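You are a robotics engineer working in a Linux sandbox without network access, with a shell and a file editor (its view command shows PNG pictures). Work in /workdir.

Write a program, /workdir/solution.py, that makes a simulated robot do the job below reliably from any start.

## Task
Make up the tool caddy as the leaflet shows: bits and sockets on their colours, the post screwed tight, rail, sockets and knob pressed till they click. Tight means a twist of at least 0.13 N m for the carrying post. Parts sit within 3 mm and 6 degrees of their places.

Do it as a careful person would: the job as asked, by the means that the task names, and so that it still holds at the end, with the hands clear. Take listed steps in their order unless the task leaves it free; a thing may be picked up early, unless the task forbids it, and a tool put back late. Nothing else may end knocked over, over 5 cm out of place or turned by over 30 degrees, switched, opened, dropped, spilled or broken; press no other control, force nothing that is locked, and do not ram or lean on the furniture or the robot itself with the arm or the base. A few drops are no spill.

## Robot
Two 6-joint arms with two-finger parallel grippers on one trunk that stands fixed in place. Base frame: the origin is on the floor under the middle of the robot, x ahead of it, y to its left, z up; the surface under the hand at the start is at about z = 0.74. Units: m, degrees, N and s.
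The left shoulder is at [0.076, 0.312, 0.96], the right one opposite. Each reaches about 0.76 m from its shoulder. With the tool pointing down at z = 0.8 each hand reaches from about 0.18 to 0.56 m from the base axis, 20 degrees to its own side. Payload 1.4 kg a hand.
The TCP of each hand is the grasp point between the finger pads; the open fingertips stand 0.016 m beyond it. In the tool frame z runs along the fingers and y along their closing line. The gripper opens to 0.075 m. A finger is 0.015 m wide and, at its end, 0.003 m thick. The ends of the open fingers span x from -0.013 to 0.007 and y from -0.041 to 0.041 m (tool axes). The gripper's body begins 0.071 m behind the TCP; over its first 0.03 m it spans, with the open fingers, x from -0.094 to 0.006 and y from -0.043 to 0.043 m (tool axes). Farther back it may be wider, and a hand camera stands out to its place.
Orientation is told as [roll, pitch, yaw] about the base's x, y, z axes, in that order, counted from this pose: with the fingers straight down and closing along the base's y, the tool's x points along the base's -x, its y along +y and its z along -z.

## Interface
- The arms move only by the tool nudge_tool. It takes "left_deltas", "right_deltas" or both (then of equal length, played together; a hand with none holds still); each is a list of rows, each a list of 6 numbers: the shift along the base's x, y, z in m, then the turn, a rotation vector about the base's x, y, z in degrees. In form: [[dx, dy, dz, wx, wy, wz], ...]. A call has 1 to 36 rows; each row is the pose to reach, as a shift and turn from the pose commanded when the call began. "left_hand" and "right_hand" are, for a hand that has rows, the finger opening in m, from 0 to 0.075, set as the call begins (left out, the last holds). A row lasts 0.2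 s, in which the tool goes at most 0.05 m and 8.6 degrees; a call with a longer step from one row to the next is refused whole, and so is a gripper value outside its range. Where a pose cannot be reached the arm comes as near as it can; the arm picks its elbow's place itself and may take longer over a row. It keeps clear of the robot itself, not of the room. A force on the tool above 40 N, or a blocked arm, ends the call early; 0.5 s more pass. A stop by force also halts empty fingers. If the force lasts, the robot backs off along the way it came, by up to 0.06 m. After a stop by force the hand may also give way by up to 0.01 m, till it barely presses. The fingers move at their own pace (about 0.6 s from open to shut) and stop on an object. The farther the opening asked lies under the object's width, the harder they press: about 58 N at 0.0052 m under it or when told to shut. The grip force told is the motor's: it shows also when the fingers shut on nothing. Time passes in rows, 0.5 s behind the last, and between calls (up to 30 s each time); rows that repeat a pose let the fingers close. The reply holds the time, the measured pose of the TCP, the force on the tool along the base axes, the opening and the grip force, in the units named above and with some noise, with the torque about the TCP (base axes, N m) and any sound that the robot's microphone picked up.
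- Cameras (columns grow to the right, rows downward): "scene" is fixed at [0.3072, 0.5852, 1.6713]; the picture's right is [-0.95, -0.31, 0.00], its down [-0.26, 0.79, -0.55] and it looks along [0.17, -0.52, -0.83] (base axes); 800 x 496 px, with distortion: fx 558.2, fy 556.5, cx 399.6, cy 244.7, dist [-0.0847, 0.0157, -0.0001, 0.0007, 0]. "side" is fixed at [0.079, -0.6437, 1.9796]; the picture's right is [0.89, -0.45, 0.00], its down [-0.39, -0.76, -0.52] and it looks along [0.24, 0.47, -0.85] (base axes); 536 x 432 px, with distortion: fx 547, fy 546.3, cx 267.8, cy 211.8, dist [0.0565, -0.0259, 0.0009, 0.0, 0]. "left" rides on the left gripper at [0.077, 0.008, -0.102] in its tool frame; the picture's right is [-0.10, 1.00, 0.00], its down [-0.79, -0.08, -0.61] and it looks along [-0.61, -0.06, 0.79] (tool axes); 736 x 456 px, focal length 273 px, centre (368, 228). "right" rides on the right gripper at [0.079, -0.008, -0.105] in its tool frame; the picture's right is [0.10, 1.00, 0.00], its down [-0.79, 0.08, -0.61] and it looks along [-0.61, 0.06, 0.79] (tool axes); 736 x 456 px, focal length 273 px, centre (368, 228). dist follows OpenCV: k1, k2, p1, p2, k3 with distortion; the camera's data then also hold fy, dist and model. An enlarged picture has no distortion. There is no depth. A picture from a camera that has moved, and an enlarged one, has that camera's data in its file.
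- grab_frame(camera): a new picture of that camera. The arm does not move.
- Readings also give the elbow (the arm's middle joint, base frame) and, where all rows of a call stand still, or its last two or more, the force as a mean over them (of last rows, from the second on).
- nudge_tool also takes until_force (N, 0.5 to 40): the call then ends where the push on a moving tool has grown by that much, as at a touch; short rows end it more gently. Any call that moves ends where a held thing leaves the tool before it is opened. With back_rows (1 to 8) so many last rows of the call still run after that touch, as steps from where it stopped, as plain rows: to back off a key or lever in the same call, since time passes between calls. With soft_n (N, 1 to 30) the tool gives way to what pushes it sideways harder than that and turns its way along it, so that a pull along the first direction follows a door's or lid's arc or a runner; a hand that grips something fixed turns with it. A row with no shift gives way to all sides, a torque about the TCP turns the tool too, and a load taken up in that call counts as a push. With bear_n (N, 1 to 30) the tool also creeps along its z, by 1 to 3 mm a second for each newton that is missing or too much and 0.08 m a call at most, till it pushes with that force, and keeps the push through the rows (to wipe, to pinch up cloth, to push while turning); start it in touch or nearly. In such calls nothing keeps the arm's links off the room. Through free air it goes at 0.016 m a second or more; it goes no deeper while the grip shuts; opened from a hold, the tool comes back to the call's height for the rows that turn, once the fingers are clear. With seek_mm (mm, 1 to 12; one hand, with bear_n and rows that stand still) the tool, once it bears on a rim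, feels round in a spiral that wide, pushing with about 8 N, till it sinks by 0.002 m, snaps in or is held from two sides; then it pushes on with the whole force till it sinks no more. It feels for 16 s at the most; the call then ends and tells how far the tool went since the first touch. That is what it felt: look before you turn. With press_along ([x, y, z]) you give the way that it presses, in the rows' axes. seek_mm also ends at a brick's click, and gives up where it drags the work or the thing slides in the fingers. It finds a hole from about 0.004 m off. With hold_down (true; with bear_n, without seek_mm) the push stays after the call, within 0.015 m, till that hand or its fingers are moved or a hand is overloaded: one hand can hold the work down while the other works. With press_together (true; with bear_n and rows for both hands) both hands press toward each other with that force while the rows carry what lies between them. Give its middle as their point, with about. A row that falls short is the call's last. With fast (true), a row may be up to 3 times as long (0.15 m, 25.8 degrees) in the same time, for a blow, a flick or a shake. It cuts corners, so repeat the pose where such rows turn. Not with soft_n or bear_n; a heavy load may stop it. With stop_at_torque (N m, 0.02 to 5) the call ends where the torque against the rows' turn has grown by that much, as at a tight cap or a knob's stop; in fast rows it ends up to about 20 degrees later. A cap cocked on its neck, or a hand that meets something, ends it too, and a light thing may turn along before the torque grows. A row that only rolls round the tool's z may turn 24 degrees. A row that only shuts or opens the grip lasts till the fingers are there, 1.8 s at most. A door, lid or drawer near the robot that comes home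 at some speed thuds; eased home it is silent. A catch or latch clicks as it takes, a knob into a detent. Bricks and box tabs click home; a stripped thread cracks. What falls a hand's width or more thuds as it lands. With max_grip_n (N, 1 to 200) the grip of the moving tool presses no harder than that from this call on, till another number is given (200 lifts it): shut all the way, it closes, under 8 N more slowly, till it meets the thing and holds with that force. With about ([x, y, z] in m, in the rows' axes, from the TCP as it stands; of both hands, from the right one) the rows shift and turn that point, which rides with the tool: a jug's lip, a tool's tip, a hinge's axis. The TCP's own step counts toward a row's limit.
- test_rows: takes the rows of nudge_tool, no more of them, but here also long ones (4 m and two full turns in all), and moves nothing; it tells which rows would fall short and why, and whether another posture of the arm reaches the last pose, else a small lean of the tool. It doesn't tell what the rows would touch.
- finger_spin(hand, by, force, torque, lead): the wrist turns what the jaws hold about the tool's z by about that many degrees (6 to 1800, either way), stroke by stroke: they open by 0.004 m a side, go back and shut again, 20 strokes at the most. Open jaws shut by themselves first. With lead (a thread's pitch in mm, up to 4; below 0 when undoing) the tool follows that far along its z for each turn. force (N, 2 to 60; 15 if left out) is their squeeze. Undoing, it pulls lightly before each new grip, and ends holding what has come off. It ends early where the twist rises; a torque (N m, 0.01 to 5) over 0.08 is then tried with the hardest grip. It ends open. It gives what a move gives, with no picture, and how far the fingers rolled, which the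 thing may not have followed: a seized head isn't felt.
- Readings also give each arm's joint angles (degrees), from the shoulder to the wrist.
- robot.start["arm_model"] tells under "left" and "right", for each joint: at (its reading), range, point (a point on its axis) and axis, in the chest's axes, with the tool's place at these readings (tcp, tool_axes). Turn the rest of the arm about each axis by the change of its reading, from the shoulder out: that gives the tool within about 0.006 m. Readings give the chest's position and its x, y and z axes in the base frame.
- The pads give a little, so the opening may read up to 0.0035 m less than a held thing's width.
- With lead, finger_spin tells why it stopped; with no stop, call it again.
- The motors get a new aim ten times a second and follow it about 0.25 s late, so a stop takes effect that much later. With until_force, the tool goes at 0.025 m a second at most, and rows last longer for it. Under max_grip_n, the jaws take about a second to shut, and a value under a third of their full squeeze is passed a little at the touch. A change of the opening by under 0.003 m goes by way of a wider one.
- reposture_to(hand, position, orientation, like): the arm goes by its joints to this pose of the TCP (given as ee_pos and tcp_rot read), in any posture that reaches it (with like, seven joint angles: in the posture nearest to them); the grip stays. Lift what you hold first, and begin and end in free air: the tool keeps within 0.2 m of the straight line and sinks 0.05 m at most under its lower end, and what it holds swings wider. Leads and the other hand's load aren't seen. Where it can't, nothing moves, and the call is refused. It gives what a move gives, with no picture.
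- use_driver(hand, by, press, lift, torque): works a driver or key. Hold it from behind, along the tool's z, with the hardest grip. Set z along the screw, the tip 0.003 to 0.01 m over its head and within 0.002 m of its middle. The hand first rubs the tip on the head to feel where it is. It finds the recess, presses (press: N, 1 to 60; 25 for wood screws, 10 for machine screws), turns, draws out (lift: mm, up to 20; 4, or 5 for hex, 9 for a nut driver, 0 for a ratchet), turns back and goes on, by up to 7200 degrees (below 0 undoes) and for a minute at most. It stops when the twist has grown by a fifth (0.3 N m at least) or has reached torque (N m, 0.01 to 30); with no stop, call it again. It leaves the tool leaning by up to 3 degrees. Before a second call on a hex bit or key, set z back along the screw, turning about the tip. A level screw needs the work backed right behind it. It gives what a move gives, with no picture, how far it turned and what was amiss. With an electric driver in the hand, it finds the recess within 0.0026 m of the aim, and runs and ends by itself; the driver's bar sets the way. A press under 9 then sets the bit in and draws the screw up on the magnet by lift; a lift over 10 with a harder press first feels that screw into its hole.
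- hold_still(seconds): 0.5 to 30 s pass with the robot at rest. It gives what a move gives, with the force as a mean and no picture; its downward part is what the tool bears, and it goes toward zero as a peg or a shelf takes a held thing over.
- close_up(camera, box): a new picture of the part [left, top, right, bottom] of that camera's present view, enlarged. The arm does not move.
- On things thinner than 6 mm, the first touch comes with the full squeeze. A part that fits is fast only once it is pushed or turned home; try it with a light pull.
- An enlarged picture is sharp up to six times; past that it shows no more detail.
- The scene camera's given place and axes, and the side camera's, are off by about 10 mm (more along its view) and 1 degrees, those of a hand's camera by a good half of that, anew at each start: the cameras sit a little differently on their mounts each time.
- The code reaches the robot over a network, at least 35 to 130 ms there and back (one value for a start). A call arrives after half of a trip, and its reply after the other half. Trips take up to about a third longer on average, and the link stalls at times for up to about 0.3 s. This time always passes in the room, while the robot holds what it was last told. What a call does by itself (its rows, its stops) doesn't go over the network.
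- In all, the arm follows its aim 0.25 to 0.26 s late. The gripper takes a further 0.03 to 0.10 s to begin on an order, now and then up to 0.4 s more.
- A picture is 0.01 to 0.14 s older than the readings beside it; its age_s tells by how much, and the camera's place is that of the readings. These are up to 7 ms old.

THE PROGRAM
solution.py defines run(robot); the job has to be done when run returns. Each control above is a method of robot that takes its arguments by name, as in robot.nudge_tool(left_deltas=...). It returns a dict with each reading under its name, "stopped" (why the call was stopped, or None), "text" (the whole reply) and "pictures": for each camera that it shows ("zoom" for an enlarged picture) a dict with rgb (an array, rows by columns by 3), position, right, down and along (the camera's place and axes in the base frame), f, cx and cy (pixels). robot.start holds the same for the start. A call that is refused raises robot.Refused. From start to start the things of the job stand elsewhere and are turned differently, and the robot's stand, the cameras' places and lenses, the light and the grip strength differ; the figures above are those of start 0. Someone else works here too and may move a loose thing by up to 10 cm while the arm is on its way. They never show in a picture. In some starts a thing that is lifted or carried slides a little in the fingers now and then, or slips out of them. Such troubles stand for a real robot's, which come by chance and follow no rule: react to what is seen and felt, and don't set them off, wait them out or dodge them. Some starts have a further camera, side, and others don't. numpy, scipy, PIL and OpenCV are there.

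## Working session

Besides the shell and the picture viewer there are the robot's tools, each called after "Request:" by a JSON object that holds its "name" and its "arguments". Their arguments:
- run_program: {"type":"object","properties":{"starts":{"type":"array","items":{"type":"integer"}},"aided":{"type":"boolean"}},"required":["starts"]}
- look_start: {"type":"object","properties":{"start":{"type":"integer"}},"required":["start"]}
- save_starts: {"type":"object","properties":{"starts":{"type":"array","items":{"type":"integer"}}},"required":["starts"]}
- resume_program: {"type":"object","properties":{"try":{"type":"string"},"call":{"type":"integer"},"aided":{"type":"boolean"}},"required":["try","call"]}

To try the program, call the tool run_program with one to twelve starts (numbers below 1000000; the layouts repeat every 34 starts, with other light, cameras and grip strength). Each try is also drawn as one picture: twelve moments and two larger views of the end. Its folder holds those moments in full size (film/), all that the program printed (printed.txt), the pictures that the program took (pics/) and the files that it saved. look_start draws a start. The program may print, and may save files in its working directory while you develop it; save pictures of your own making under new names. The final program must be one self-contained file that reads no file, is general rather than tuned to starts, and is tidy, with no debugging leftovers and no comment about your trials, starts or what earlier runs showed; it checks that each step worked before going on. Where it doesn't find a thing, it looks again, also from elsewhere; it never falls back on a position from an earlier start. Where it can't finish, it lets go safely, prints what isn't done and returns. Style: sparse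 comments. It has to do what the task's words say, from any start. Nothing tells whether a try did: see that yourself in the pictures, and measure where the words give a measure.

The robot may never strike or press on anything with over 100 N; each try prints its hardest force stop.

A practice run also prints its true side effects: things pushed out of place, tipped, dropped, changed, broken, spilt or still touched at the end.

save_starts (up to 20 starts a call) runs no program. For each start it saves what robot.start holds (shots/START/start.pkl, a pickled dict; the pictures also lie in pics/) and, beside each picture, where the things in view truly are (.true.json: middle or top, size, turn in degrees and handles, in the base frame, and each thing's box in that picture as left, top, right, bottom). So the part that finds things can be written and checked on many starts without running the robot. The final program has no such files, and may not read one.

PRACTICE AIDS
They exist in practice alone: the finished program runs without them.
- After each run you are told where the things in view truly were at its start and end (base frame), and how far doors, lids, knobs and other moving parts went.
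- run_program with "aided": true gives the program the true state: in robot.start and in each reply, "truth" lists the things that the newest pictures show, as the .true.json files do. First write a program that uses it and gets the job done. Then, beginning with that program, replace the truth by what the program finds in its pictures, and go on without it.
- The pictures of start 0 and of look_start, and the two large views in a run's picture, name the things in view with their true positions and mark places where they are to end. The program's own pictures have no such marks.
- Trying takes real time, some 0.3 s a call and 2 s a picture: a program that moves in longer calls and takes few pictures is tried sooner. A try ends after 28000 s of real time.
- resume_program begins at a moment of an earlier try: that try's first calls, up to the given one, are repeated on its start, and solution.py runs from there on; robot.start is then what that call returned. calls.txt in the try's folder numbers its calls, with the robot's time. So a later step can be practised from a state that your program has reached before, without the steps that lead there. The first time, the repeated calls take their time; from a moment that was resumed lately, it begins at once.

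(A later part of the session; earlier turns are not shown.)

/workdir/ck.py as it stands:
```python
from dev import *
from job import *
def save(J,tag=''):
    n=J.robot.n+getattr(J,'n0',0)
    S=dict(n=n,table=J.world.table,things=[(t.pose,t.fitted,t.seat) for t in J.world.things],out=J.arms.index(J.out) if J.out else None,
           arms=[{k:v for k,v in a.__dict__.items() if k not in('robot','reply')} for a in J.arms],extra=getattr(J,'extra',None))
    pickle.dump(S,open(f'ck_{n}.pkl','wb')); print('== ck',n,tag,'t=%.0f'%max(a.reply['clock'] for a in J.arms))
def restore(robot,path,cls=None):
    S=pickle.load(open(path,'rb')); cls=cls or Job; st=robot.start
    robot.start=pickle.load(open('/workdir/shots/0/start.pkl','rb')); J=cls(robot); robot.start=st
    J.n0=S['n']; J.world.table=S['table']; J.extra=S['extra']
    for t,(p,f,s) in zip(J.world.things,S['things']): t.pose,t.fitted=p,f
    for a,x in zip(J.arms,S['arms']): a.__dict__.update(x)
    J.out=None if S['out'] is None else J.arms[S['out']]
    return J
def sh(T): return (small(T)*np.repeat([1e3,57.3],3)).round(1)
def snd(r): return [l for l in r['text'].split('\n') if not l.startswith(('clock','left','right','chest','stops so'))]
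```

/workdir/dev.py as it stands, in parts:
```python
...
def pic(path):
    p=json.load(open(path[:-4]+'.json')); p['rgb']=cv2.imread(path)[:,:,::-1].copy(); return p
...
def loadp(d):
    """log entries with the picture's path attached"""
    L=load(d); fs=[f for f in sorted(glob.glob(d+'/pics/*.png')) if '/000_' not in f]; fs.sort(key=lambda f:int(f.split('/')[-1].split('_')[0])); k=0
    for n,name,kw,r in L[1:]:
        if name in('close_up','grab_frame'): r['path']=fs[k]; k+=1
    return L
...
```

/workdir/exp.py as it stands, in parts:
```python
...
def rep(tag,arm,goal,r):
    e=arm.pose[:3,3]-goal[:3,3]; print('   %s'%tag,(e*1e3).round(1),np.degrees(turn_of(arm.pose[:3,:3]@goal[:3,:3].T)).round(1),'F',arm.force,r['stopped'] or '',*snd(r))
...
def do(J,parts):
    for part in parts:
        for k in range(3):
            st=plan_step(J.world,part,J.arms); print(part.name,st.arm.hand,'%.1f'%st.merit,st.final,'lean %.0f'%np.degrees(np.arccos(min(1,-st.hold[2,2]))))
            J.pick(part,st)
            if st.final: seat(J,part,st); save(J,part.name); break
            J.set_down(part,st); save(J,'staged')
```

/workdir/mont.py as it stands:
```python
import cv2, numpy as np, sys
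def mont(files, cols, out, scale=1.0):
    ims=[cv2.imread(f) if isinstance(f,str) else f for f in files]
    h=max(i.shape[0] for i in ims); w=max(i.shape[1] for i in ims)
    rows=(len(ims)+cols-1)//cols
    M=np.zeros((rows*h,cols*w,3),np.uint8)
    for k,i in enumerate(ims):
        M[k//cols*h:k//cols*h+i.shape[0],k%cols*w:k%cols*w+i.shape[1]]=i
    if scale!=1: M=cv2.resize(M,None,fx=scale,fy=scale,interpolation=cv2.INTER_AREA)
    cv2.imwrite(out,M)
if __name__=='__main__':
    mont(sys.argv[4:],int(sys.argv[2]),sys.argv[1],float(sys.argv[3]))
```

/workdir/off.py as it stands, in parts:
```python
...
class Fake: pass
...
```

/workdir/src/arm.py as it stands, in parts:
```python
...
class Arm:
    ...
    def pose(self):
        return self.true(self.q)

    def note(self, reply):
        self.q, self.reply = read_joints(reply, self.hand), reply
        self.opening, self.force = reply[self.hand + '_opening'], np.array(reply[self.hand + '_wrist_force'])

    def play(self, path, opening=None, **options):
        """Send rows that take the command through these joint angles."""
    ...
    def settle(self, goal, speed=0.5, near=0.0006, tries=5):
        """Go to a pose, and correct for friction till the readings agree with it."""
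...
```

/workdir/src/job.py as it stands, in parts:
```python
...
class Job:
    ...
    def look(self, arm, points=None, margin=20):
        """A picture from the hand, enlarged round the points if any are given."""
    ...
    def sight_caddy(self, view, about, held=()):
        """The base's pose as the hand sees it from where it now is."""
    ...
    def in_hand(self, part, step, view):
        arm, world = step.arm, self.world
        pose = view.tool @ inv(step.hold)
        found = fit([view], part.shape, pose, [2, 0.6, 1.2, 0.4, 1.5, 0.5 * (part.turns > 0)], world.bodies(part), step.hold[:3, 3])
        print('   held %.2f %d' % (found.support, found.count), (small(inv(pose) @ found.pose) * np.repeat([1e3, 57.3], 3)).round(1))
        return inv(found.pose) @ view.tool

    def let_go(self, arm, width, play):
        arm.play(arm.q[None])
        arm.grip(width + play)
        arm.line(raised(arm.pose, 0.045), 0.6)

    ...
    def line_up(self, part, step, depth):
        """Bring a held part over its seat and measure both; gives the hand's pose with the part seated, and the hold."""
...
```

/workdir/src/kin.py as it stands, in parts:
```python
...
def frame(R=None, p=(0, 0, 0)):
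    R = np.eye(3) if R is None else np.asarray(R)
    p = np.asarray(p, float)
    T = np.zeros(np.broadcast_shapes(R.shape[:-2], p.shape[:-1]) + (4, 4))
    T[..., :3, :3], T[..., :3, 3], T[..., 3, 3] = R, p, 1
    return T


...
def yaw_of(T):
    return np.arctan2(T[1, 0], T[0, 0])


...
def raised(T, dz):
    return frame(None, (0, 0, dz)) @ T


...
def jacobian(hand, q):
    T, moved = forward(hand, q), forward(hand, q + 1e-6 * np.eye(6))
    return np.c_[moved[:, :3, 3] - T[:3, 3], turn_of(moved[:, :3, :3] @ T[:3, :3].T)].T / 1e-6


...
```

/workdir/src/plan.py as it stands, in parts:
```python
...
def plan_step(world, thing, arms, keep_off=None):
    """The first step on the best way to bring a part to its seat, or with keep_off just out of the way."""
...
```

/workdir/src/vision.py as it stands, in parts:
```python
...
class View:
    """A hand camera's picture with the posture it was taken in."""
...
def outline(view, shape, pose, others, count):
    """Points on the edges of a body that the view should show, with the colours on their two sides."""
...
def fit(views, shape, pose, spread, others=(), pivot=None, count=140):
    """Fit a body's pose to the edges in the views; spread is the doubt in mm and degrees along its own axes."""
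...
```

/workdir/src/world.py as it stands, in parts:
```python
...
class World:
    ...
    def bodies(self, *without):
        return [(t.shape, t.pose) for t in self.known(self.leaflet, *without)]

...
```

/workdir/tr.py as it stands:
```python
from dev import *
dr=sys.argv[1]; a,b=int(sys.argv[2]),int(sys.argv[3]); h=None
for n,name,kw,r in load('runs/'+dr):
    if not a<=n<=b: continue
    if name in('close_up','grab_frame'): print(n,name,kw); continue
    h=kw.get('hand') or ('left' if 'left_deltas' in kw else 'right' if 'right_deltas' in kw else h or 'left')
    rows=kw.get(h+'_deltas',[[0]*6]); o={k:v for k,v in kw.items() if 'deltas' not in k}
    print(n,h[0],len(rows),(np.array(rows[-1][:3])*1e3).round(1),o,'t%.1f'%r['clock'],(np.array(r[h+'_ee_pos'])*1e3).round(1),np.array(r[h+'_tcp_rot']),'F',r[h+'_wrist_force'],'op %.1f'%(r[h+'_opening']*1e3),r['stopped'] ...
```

Request:
{"name": "run_program", "arguments": {"starts": [0,1], "aided": true}}

```text
start 0: the program ran to its end; ended at 139 s after 157 calls; force stops 0; side effects: none; picture: runs/020_start0/film.png
truly, at the start (base frame, m): caddy base middle [0.485, 0.031, 0.757], turned -95.0 degrees; bit holder middle [0.539, 0.317, 0.754], turned 74.0 degrees; red ringed bit middle [0.433, 0.26, 0.769], turned -90.0 degrees; orange ringed bit middle [0.478, 0.296, 0.769], turned -90.0 degrees; yellow ringed bit middle [0.433, 0.368, 0.769], turned -90.0 degrees; green ringed bit middle [0.478, 0.332, 0.769], turned -90.0 degrees; blue ringed bit middle [0.478, 0.26, 0.769], turned -90.0 degrees; purple ringed bit middle [0.433, 0.332, 0.769], turned -90.0 degrees; white ringed bit middle [0.478, 0.368, 0.769], turned -90.0 degrees; black ringed bit middle [0.433, 0.296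, 0.769], turned -90.0 degrees; pocket level middle [0.711, 0.359, 0.751], turned 67.0 degrees; bit driver middle [0.47, -0.424, 0.753], turned -94.0 degrees; socket rail middle [0.518, -0.169, 0.753], turned 0.0 degrees; red ringed socket middle [0.466, -0.335, 0.758], turned 93.0 degrees; orange ringed socket middle [0.632, 0.002, 0.754], turned -130.0 degrees; yellow ringed socket middle [0.582, -0.345, 0.758], turned -117.0 degrees
truly, at the end (base frame, m): caddy base middle [0.485, 0.031, 0.757], turned -95.0 degrees; bit holder middle [0.539, 0.317, 0.754], turned 74.0 degrees; red ringed bit middle [0.433, 0.26, 0.769], turned -90.0 degrees; orange ringed bit middle [0.478, 0.296, 0.769], turned -90.0 degrees; yellow ringed bit middle [0.433, 0.368, 0.769], turned -90.0 degrees; green ringed bit middle [0.478, 0.332, 0.769], turned -90.0 degrees; blue ringed bit middle [0.478, 0.26, 0.769], turned -90.0 degrees; purple ringed bit middle [0.433, 0.332, 0.769], turned -90.0 degrees; white ringed bit middle [0.478, 0.368, 0.769], turned -90.0 degrees; black ringed bit middle [0.433, 0.296, 0.769], turned -90.0 degrees; pocket level middle [0.711, 0.359, 0.751], turned 67.0 degrees; bit driver middle [0.47, -0.424, 0.753], turned -94.0 degrees; socket rail middle [0.518, -0.169, 0.753], turned 0.0 degrees; red ringed socket middle [0.466, -0.335, 0.758], turned 93.0 degrees; orange ringed socket middle [0.632, 0.002, 0.754], turned -130.0 degrees; yellow ringed socket middle [0.582, -0.345, 0.758], turned -117.0 degrees
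cmd  10  20  30  40  50  60  70  80  70  60  50  40  30  20  10   0 -10 -20 -30 -40 -30 -20 -10   0
j1    1  19  32  41  47  54  84  94  88  90  79  68  60  49  48  42  33  28  20  11  13   1  10  17 others 0.34
j2   32  27  34  28  50  45  45  45  45  47  72  70  71  74  70  73  61  56  64  63  63  63  61  59 others 0.78
j3    0 -21 -17 -17  19  31  33  80  81  80  32   8   0  -3   0 -40 -81 -68 -79 -79 -80 -80 -50 -10 others 0.46
j4   -1   0  30  31  32  31  50  50  50  53  53  54  22  31  31  31 -18 -18 -19 -13 -14 -12 -12 -20 others 0.43
j5   10  10  38  39  39  38  69  70  69  69  68  68  58  49  49  49  -1  -1  -3  -1  -1  -1  -1  -1 others 0.40
0.002 1
[[-0.4  0.9  0.9  0.7  0.7  0.8  1.2  0.   0.5  0.1 -0.1  0.8]
 [ 0.1  0.1  0.   2.2  0.7  1.6  0.8  1.7  1.   0.8  0.6  1.8]
 [ 0.1  1.9  3.9  5.1  4.4  5.9  4.   2.8  0.9  0.3 -0.7  0.6]]
0.002 4
[[-0.2 -0.9 -0.1 -0.4 -0.4 -0.2 -0.2 -0.7 -0.8 -0.6 -1.1 -0.3]
 [ 0.  -0.6 -0.3 -1.7  0.4 -1.  -0.5  0.3 -1.1 -1.1 -1.2 -0.7]
 [ 1.8  1.1  3.2  1.8  3.5  2.9  1.2  0.4 -1.4 -2.2 -2.2 -1.1]]
0.004 4
[[-0.5 -0.1  0.   0.2 -0.2  0.  -0.7 -1.  -0.8 -1.1 -0.5 -1.2]
 [-0.  -0.2  0.2  0.1  0.3  0.5  0.6 -0.5 -1.   0.3 -1.2 -0.6]
 [ 1.9  3.   4.8  5.1  4.7  5.9  2.1  0.1 -2.1 -1.  -1.9 -3.3]]

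start 1: the program ran to its end; ended at 147 s after 157 calls; force stops 0; side effects: none; picture: runs/020_start1/film.png
truly, at the start (base frame, m): caddy base middle [0.474, -0.08, 0.757], turned 92.0 degrees; bit holder middle [0.706, 0.271, 0.75], turned -84.0 degrees; red ringed bit middle [0.433, 0.16, 0.769], turned -90.0 degrees; orange ringed bit middle [0.478, 0.196, 0.769], turned -90.0 degrees; yellow ringed bit middle [0.433, 0.268, 0.769], turned -90.0 degrees; green ringed bit middle [0.478, 0.232, 0.769], turned -90.0 degrees; blue ringed bit middle [0.478, 0.16, 0.769], turned -90.0 degrees; purple ringed bit middle [0.433, 0.232, 0.769], turned -90.0 degrees; white ringed bit middle [0.478, 0.268, 0.769], turned -90.0 degrees; black ringed bit middle [0.433, 0.196, 0.769], turned -90.0 degrees; pocket level middle [0.668, -0.013, 0.751], turned 162.0 degrees; bit driver middle [0.393, -0.396, 0.757], turned 85.0 degrees; socket rail middle [0.518, -0.269, 0.753], turned 0.0 degrees; red ringed socket middle [0.613, -0.114, 0.754], turned -127.0 degrees; orange ringed socket middle [0.603, -0.076, 0.754], turned 82.0 degrees; yellow ringed socket middle [0.672, -0.18, 0.754], turned -86.0 degrees
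truly, at the end (base frame, m): caddy base middle [0.474, -0.08, 0.757], turned 92.0 degrees; bit holder middle [0.706, 0.271, 0.75], turned -84.0 degrees; red ringed bit middle [0.433, 0.16, 0.769], turned -90.0 degrees; orange ringed bit middle [0.478, 0.196, 0.769], turned -90.0 degrees; yellow ringed bit middle [0.433, 0.268, 0.769], turned -90.0 degrees; green ringed bit middle [0.478, 0.232, 0.769], turned -90.0 degrees; blue ringed bit middle [0.478, 0.16, 0.769], turned -90.0 degrees; purple ringed bit middle [0.433, 0.232, 0.769], turned -90.0 degrees; white ringed bit middle [0.478, 0.268, 0.769], turned -90.0 degrees; black ringed bit middle [0.433, 0.196, 0.769], turned -90.0 degrees; pocket level middle [0.668, -0.013, 0.751], turned 162.0 degrees; bit driver middle [0.393, -0.396, 0.757], turned 85.0 degrees; socket rail middle [0.518, -0.269, 0.753], turned 0.0 degrees; red ringed socket middle [0.613, -0.114, 0.754], turned -127.0 degrees; orange ringed socket middle [0.603, -0.076, 0.754], turned 82.0 degrees; yellow ringed socket middle [0.672, -0.18, 0.754], turned -86.0 degrees
cmd  10  20  30  40  50  60  70  80  70  60  50  40  30  20  10   0 -10 -20 -30 -40 -30 -20 -10   0
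j1    0   1   6   7  24  39  46  49  49  44  29  36  29  26  11  15   1 -11 -28 -24 -26 -24 -21  -6 others 1.14
j2    0  11  17  17  17  20  21  38  50  48  50  57  54  51  46  54  53  52  49  51  44  40  33  37 others 0.51
j3  -12  -9  19  18  13  32  52  52  41  33 -20 -20   7   7   7 -18 -20 -21 -38 -38 -38 -19 -20 -22 others 0.61
j4    1   1   1   1   2   1   1  69  82  91  30  29  29  29  29 -30 -30 -19 -19 -26 -38 -26 -26 -26 others 0.37
j5    0   0  -2  30  29  29  29  29  31  31  29  30  30  30  31 -12 -12 -12 -10 -40 -40 -40 -40 -38 others 0.48
0.002 1
[[ 0.6  0.1 -0.3  0.3 -0.4  0.5  0.7 -0.5 -0.9 -0.8 -0.6 -0.5]
 [ 0.1 -0.8  0.2 -0.2  0.1  0.  -0.9 -0.3 -0.  -1.  -0.2 -0.8]
 [ 1.1  0.5  1.4  2.2  1.4  3.1  0.8 -0.1 -1.3 -2.3 -2.1 -2.3]]
0.002 4
[[ 0.3  1.  -0.5 -0.6  0.7  0.5 -0.2 -0.6 -0.4 -0.4 -0.7 -0.5]
 [ 0.1  0.8  0.2  0.2  0.6  0.7  0.5  0.3  0.6  0.4  0.3  0.4]
 [ 1.9  3.5  2.5  2.8  4.2  4.4  2.1  0.3  0.5 -0.1 -0.9 -1. ]]
0.004 4
[[ 0.6  0.1  1.2  0.6  0.5  0.5 -0.2 -0.   0.1 -0.3 -0.3 -1.5]
 [ 0.8  0.5  0.9  0.7  0.4  1.1  0.5  0.  -0.2  0.3  0.1 -0.9]
 [ 3.9  3.7  6.1  5.7  6.4  6.6  2.9  1.2  0.7 -0.5 -2.5 -1.8]]
```

```bash
cd /workdir
cat > solution.py <<'E'
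import sys; sys.path.insert(0,'/workdir')
from exp import *
import exp
def trial(arm,goal,rim,method):
    arm.settle(raised(goal,rim+.002),.3)
    start=arm.order; Jc=jacobian(arm.hand,arm.q); Ji=np.linalg.inv(Jc)[:,:3]; wind=-Jc[2]/STIFFNESS
    def err(): return arm.pose[:3,3]-goal[:3,3]
    down=err()[2]-rim+.005
    def o(xy,dz,F): return start+Ji@np.r_[xy,-dz]+wind*F
    c=np.zeros(2); F=1.5
    arm.play(np.array([o(c,down*a,F*b) for a,b in ((.4,0),(.7,0),(1,0),(1,.5),(1,1))])); tr=[err()]; lag=.002
    for k in range(10):
        if err()[2]<rim-.0018: break
        if method=='circle':
            c=c-.6*err()[:2]; R=.003+.0005*k
            arm.play(np.array([o(c+R*min(1,(i+1)/3,(15-i)/3)*np.array([np.cos(i*.6+2*k),np.sin(i*.6+2*k)]),down,F) for i in range(16)]))
        elif method=='tap':
            want=min(.0005*k,.0016)*np.array([np.cos(2.4*k),np.sin(2.4*k)])
            c=c-.5*(err()[:2]-(last if k else 0)); last=want
            arm.play(np.array([o(c+want,down*a,F*b) for a,b in ((.5,0),(-.3,0),(-.3,0),(.2,0),(.6,0),(1,0),(1,1))]))
        else:
            want=(.0014+.0001*k)*np.array([np.cos(2.5*k),np.sin(2.5*k)]); way=want-err()[:2]; way/=np.linalg.norm(way)
            arm.play(np.linspace(arm.order,o(c+want+lag*way,down,F),6)[1:]); m=want-err()[:2]
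            lag=np.clip(lag+.5*m@way,0,.006); c=c+.4*m
        tr.append(err())
    ok=err()[2]<rim-.0018; e=err()
    arm.play(np.linspace(arm.order,o(np.zeros(2),-.006,0),6)[1:])
    return ok,np.array(tr)*1e3
def seat(J,part,st):
    arm=st.arm; W=J.world
    goal,hold=J.line_up(part,st,.009)
    for off in ((0,0),(1.5,0),(0,1.5),(-1.5,0),(0,-1.5)):
        for m in ('circle','tap','star'):
            ok,tr=trial(arm,frame(None,np.r_[off,0]*MM)@goal,.009,m); tr[:,:2]+=off
            print(off,m,ok,len(tr),' '.join('%.1f,%.1f,%.0f'%tuple(t) for t in tr[-5:]))
    J.in_hand(part,st,J.look(arm))
    arm.settle(raised(goal,.011),.3)
    r=arm.play(np.array([arm.order]*3),bear_n=12,seek_mm=4,press_along=[0,0,-1]); rep('seek',arm,goal,r); arm.order=arm.q
    part.pose=W.base.pose@part.seat; part.fitted=True
    J.let_go(arm,st.width,.008)
exp.seat=seat
def run(robot):
    J=restore(Rec(robot),'/workdir/runs/018_start0/ck_551.pkl'); W=J.world
    do(J,[W.sockets[k] for k in (5,0,1)])
    print('\n'*1)
E
```

```text
(no output)
```

Request:
{"name": "resume_program", "arguments": {"try": "018_start0", "call": 551, "aided": true}}

```text
start 0: the program ran to its end; ended at 1463 s after 509 calls; force stops 0; side effects: none; picture: runs/021_start0/film.png
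truly, at the start (base frame, m): caddy base middle [0.485, 0.031, 0.757], turned -95.0 degrees; bit holder middle [0.539, 0.317, 0.754], turned 74.0 degrees; red ringed bit middle [0.433, 0.26, 0.769], turned -90.0 degrees; orange ringed bit middle [0.478, 0.296, 0.769], turned -90.0 degrees; yellow ringed bit middle [0.433, 0.368, 0.769], turned -90.0 degrees; green ringed bit middle [0.478, 0.332, 0.769], turned -90.0 degrees; blue ringed bit middle [0.478, 0.26, 0.769], turned -90.0 degrees; purple ringed bit middle [0.433, 0.332, 0.769], turned -90.0 degrees; white ringed bit middle [0.478, 0.368, 0.769], turned -90.0 degrees; black ringed bit middle [0.433, 0.296, 0.769], turned -90.0 degrees; pocket level middle [0.711, 0.359, 0.751], turned 67.0 degrees; bit driver middle [0.47, -0.424, 0.753], turned -94.0 degrees; socket rail middle [0.518, -0.169, 0.753], turned 0.0 degrees; red ringed socket middle [0.466, -0.335, 0.758], turned 93.0 degrees; orange ringed socket middle [0.632, 0.002, 0.754], turned -130.0 degrees; yellow ringed socket middle [0.582, -0.345, 0.758], turned -117.0 degrees
truly, at the end (base frame, m): caddy base middle [0.418, 0.05, 0.757], turned -95.0 degrees; bit holder middle [0.539, 0.317, 0.754], turned 74.0 degrees; red ringed bit middle [0.433, 0.26, 0.769], turned -90.0 degrees; orange ringed bit middle [0.478, 0.296, 0.769], turned -90.0 degrees; yellow ringed bit middle [0.433, 0.368, 0.769], turned -90.0 degrees; green ringed bit middle [0.478, 0.332, 0.769], turned -90.0 degrees; blue ringed bit middle [0.478, 0.26, 0.769], turned -90.0 degrees; purple ringed bit middle [0.433, 0.332, 0.769], turned -90.0 degrees; white ringed bit middle [0.478, 0.368, 0.769], turned -90.0 degrees; black ringed bit middle [0.433, 0.296, 0.769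], turned -90.0 degrees; pocket level middle [0.452, 0.116, 0.771], turned -95.0 degrees; bit driver middle [0.485, 0.043, 0.769], turned 175.0 degrees; socket rail middle [0.404, 0.051, 0.766], turned -95.0 degrees; red ringed socket middle [0.412, 0.141, 0.781], turned 137.0 degrees; orange ringed socket middle [0.431, 0.12, 0.777], turned -137.0 degrees; yellow ringed socket middle [0.582, -0.345, 0.758], turned -117.0 degrees
.1 -0.1 -0.1  0. ]
   base 0.97 156 [ 0.4 -0.9  0.8 -0.2 -0.2 -0.1]
   carrier 0.78 187 [ 0.4  0.4  0.4  0.   0.  -0.4]
(0, 0) circle True 1 0.0,-0.3,5
(0, 0) tap True 2 1.0,1.2,9 0.4,-1.0,6
(0, 0) star True 1 -0.1,-0.1,6
(1.5, 0) circle False 11 1.9,-1.0,8 0.8,-0.2,9 2.3,-0.3,9 -0.0,0.1,8 1.9,-0.5,9
(1.5, 0) tap True 7 0.7,0.3,9 2.0,-0.4,9 1.8,1.9,9 -1.6,1.5,7 0.7,-0.4,6
(1.5, 0) star True 1 0.7,-0.3,7
(0, 1.5) circle True 1 -0.7,0.5,6
(0, 1.5) tap True 1 -0.5,0.9,6
(0, 1.5) star True 1 -0.8,0.5,6
(-1.5, 0) circle True 2 -3.1,-0.5,9 -0.6,0.6,6
(-1.5, 0) tap True 1 -1.4,0.8,6
(-1.5, 0) star True 3 -0.8,0.0,8 0.7,-0.9,8 -2.0,1.0,7
(0, -1.5) circle True 1 -0.0,-0.4,6
(0, -1.5) tap True 1 0.2,-0.6,7
(0, -1.5) star True 1 0.4,-0.7,7
   held 0.94 207 [-0.6 -0.9 -0.4 -0.2  0.1 -0. ]
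   seek [ 0.5 -0.1  1.2] [-0.1 -0.2 -0. ] F [2.2 3.1 0.9] stopped in row 3 (right hand): it sank and bears again, or is held from two sides; the commanded pose is now the measured one the right tool went since the first touch: [0.0, 0.0001, -0.0052] heard: snap stopped in row 3 (right hand): it sank and bears again, or is held from two sides; the commanded pose is now the measured one
== ck 924 red socket t=1318
orange socket right -4.5 True lean 47
   pick 0.90 [-1.1  1.2 -1.1  0.  -0.   0. ]
   grip 16.7 of 18.0 [  5.   -0.7   1.3 -29.1   0.6 -27.3]
   resync [-0.008 -0.001 -0.004 -0.001 -0.019  0.011]
   held 0.51 212 [ 2.6 -0.8 -1.  -0.  -0.7  0. ]
   base 0.99 134 [-1.1  0.4  0.3 -0.1 -0.   0. ]
   carrier 0.61 145 [ 0.  -1.5  0.9  0.  -0.   0.2]
(0, 0) circle True 1 -1.9,-0.9,3
(0, 0) tap True 1 -1.5,-2.0,3
(0, 0) star True 1 1.4,-2.0,2
(1.5, 0) circle True 1 -1.3,-1.5,3
(1.5, 0) tap True 1 1.5,-2.1,2
(1.5, 0) star True 1 2.4,-0.9,3
(0, 1.5) circle True 1 -3.0,2.0,3
(0, 1.5) tap True 1 0.0,0.8,3
(0, 1.5) star True 1 -0.2,1.0,3
(-1.5, 0) circle True 1 -0.2,0.2,3
(-1.5, 0) tap True 1 -2.3,-1.5,3
(-1.5, 0) star True 1 -3.3,-1.9,3
(0, -1.5) circle True 1 0.2,-2.4,3
(0, -1.5) tap True 1 -1.2,-2.7,3
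(0, -1.5) star True 1 -0.9,-2.1,3
   held 0.51 215 [ 2.1 -0.8 -0.7 -0.  -0.8  0. ]
   seek [12.1 13.3 -4.6] [ 3.3 -3.4 -0.5] F [0. 0. 0.] stopped in row 3 (right hand): it sank and bears again, or is held from two sides; the commanded pose is now the measured one the right tool went since the first touch: [0.0054, 0.0065, -0.0077] stopped in row 3 (right hand): it sank and bears again, or is held from two sides; the commanded pose is now the measured one
== ck 1060 orange socket t=1463
```

```bash
cd /workdir && sed -n '1,26p' runs/021_start0/printed.txt | cut -c1-150; python3 - <<'E'
from off import *
from mont import mont
L=loadp('runs/021_start0')
P={n:r['path'] for n,name,kw,r in L if 'path' in r}
ks=list(P); print(ks); ks=ks[-3:]
mont([P[k] for k in ks],3,'v/a.png',0.66)
print(ks)
E
python3 tr.py 021_start0 372 392 | cut -c1-140
```

```text
purple socket right -0.3 True lean 0
   pick 0.77 [ 0.  -0.4  0.1 -0.   0.  -0. ]
   grip 24.8 of 26.0 [ -0.2   0.2   1.   -0.1  -0.1 -60. ]
   held 0.91 183 [ 0.9 -0.5  0.8 -0.   0.3 -0. ]
   base 0.95 192 [-2.8 -0.8  1.  -0.2  0.1  0.1]
   carrier 0.81 149 [-0.6  0.5 -0.1  0.  -0.  -0.6]
(0, 0) circle False 11 0.2,-0.6,9 0.1,-0.8,9 -0.3,-0.8,9 -1.0,0.2,8 -0.6,-0.3,8
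(0, 0) tap False 11 0.3,0.8,9 -1.3,-0.6,8 -0.7,-1.6,8 -0.1,-0.3,8 -0.2,0.3,9
(0, 0) star False 11 1.9,-0.3,8 -0.5,1.5,9 1.6,-1.3,9 -0.0,1.6,9 0.5,-1.0,9
(1.5, 0) circle False 11 1.6,-0.1,8 1.7,0.4,8 1.3,-0.2,8 1.7,-0.7,8 1.2,0.7,9
(1.5, 0) tap False 11 2.3,1.3,9 1.1,0.3,8 0.3,-2.0,8 3.2,1.3,8 -0.4,-1.9,8
(1.5, 0) star False 11 2.5,-0.0,8 0.5,1.5,8 2.4,-1.2,8 1.1,1.6,8 1.7,-0.9,9
(0, 1.5) circle True 1 -1.5,1.9,6
(0, 1.5) tap True 1 -0.5,1.5,6
(0, 1.5) star False 11 2.1,2.0,8 -0.1,3.4,9 1.6,0.5,9 -0.0,3.9,9 0.2,0.6,9
(-1.5, 0) circle False 11 -2.2,1.3,9 -1.2,0.0,8 -1.5,-0.4,8 -2.1,0.4,8 -1.2,0.1,8
(-1.5, 0) tap True 2 -2.7,-0.1,8 0.0,0.2,7
(-1.5, 0) star True 1 -0.5,0.0,5
(0, -1.5) circle False 11 -0.2,-1.0,8 0.7,-1.5,8 0.2,-2.8,9 0.4,-2.7,9 0.4,-1.8,9
(0, -1.5) tap False 11 0.4,-2.5,8 -0.1,-0.0,9 0.0,-2.3,8 -0.2,0.1,8 -1.7,-1.1,8
(0, -1.5) star False 11 1.6,-1.4,8 -0.5,0.2,8 1.0,-2.9,9 -0.3,0.3,8 0.4,-2.3,8
   held 0.92 182 [ 0.8 -0.6  0.9 -0.   0.5 -0. ]
   seek [-0.8  1.8  3.7] [-0.8  0.8 -0.1] F [-0.4 -0.2 -1.1] stopped in row 3 (right hand): it sank and bears again, or is held from two sides; the co
== ck 785 purple socket t=1124
red socket right -2.3 True lean 30
   pick 0.88 [-1.1 -0.4  0.2 -0.  -0.   0. ]
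[4, 16, 225, 238, 248, 363, 377, 389, 499]
[377, 389, 499]
372 r 1 [0. 0. 0.] {'right_hand': 0.025} t1316.7 [412.5 139.9 794.2] [  0.4 -29.   46.1] F [0.6, -0.4, -0.3] op 25.4  stops so far: 1
373 r 3 [-1.4  1.  44.3] {} t1317.9 [411.4 140.5 831.9] [  0.4 -28.6  46.3] F [-0.2, 0.5, -0.5] op 25.4  stops so far: 1
374 r 3 [ 0.2 -0.1 53.5] {} t1320.6 [410.6 140.8 884.6] [  0.4 -28.4  46.3] F [1.7, 2.8, -0.2] op 25.4  stops so far: 1
375 r 6 [ 220.6 -140.3   -0.3] {'fast': True, 'right_hand': 0.034} t1322.4 [630.8   0.2 890.5] [ -0.2 -46.5  41.9] F [-0.4, -1.1, 0.4] op 34
376 r 5 [ -0.2   0.2 -75. ] {} t1324.0 [633.1   1.5 820.3] [ -0.5 -47.   42.1] F [0.0, -0.7, 0.7] op 34.4  stops so far: 1
377 close_up {'camera': 'right', 'box': [256, 0, 515, 161]}
378 r 3 [ -1.2   1.3 -39.1] {} t1325.3 [631.9   1.8 780.6] [ -0.4 -46.9  42.1] F [-0.4, -0.4, 0.9] op 34.4  stops so far: 1
379 r 1 [ 0.1 -0.8 -1.9] {} t1326.0 [632.2   0.8 776.7] [  0.3 -46.8  41.8] F [-4.4, -2.1, 1.3] op 34.4  stops so far: 1
380 r 2 [ -0.1   0.8 -10.1] {} t1327.0 [631.6   2.  768.4] [  0.2 -46.9  42. ] F [-1.2, -1.1, 0.3] op 34.4  stops so far: 1
381 r 1 [ 0.3 -0.9 -1.7] {} t1327.8 [633.3   0.1 766.1] [ -0.2 -46.8  42. ] F [3.8, 0.8, -0.7] op 34.4  stops so far: 1
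382 r 1 [-1.   0.6  0.1] {} t1328.6 [631.2   2.  765. ] [ -0.1 -46.7  42.1] F [0.7, 0.0, -0.1] op 34.4  stops so far: 1
383 r 1 [ 0.6 -0.9  1. ] {} t1329.4 [630.2   0.2 762.5] [  0.  -46.5  41.9] F [5.3, 2.2, -1.5] op 34.4  stops so far: 1
384 r 1 [0. 0. 0.] {'right_hand': 0.0} t1330.4 [629.5   0.2 761.7] [  0.1 -46.2  41.8] F [-0.1, -0.7, -0.8] op 16.7  stops so far: 1
385 r 6 [ -1.3  -1.2 164.2] {} t1332.3 [626.4  -1.7 918.7] [  0.5 -45.3  41.6] F [-2.1, -0.6, -1.7] op 16.7  stops so far: 1
386 r 9 [-220.1  104.    -0.7] {} t1334.7 [407.7 102.3 920.8] [ -1.3 -44.9  28. ] F [1.3, 0.7, -0.9] op 16.7  stops so far: 1
387 r 1 [0. 0. 0.] {} t1335.4 [407.7 102.3 920.8] [ -1.3 -44.9  28. ] F [0.6, -0.2, 0.1] op 16.7  stops so far: 1
388 r 6 [   2.3    0.3 -107. ] {} t1337.2 [409.9 103.4 821.3] [ -0.3 -46.8  26.7] F [0.1, 0.5, 0.6] op 16.7  stops so far: 1
389 close_up {'camera': 'right', 'box': [108, 0, 628, 322]}
390 r 2 [-3.6  0.9 -9.7] {} t1338.5 [408.  102.1 809.7] [ -0.3 -46.1  26.8] F [-2.2, -2.0, 0.9] op 16.7  stops so far: 1
391 r 1 [-1.3  1.  -4.5] {} t1339.3 [405.4 103.  804.6] [ -0.6 -45.3  27.2] F [-0.6, -0.4, 1.0] op 16.7  stops so far: 1
392 r 1 [ 0.8  0.3 -0.4] {} t1340.0 [406.3 103.8 805.3] [ -0.6 -45.4  27.1] F [-0.4, -1.5, -1.3] op 16.7  stops so far: 1
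```

View /workdir/v/a.png

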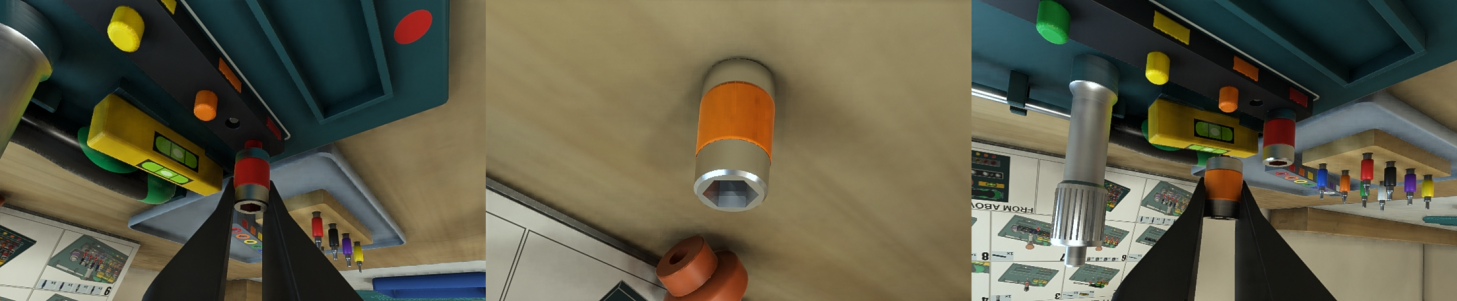

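```bash
cd /workdir && cat > ov.py <<'E'
from off import *
from ck import *
def offjob(ckp):
    r=Fake(); r.start=None; return restore(r,ckp)
def getview(J,L,n):
    for m,name,kw,rep in L[1:]:
        if m==n: break
        if 'left_opening' in rep:
            for a in J.arms: a.note(rep)
    a=J.arms[kw['camera']=='right']; p=pic(rep['path']); p.update(list(rep['pictures'].values())[0]); v=View(p,a); v.rgb=p['rgb']; return v
def draw(v,items,box=None,k=3):
    im=cv2.resize(v.rgb[:,:,::-1],None,fx=k,fy=k,interpolation=cv2.INTER_CUBIC)
    for i,(s,p) in enumerate(items):
        for u,w in outline(v,s,p,items[:i]+items[i+1:],300)[1]: cv2.circle(im,(int((u*k-.5)*8),int((w*k-.5)*8)),8,[(0,255,0),(0,255,255),(255,255,255),(255,0,255)][i%4],-1,cv2.LINE_AA,3)
    return im if box is None else im[box[1]*k:box[3]*k,box[0]*k:box[2]*k]
E
python3 - <<'E'
from ov import *
J=offjob('runs/018_start0/ck_551.pkl'); W=J.world; L=loadp('runs/021_start0'); part=W.sockets[5]
st=plan_step(W,part,J.arms); v=getview(J,L,16)
hold=J.in_hand(part,st,v); P=v.tool@inv(hold)
base=J.sight_caddy(v,part.seat[:3,3],(part,part.shape,P))
c=W.rail; pose=base@c.seat
f=fit([v],c.shape,pose,[1,1,.5,.05,.05,.4],W.bodies(c,part,W.base)+[(part.shape,P)],put(inv(c.seat),part.seat[:3,3]))
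print(f.support,sh(inv(pose)@f.pose), sh(inv(base@part.seat)@f.pose@inv(c.seat)@part.seat),'part rel seat',sh(inv(base@part.seat)@P), np.degrees(yaw_of(base)))
cv2.imwrite('v/a.png',draw(v,[(W.base.shape,base),(c.shape,f.pose),(part.shape,P)],(200,0,700,400)))
E
```

```text
   held 0.17 179 [ 0.5  0.4  0.3  0.1  0.1 -0. ]
   base 0.04 193 [-2.3 -2.  -0.1 -0.   0.   0.1]Traceback (most recent call last):
  File "<stdin>", line 6, in <module>
ValueError: matmul: Input operand 0 does not have enough dimensions (has 0, gufunc core with signature (n?,k),(k,m?)->(n?,m?) requires 1)
```

View /workdir/v/a.png

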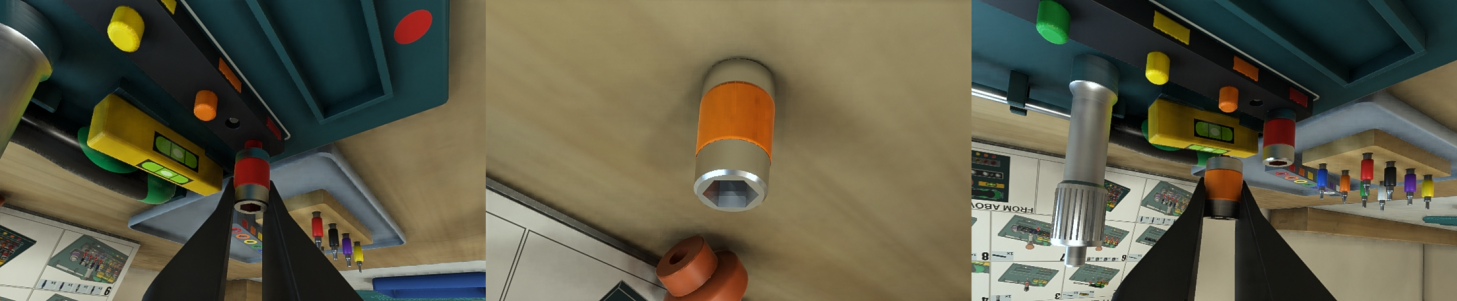

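```bash
cd /workdir; wc -l src/*.py; ls
```

```text
  119 src/arm.py
   84 src/calib.py
  193 src/job.py
  136 src/kin.py
  127 src/parts.py
  251 src/plan.py
  131 src/shapes.py
  268 src/vision.py
  243 src/world.py
 1552 total
CAL0.pkl
P7.pkl
__pycache__
ana.py
cal0.py
cal1.py
cal10.pkl
cal2.py
cal3.py
cal4.py
cal6.pkl
ck.py
dev.py
dims.py
exp.py
fr.py
mont.py
obs.pkl
off.py
ov.py
pics
runs
shots
solution.py
src
start0
t1.py
t2.out
t2.py
t3.py
t4.py
t5.py
t6.py
t7.py
tr.py
truth.py
v
vs.pkl
```

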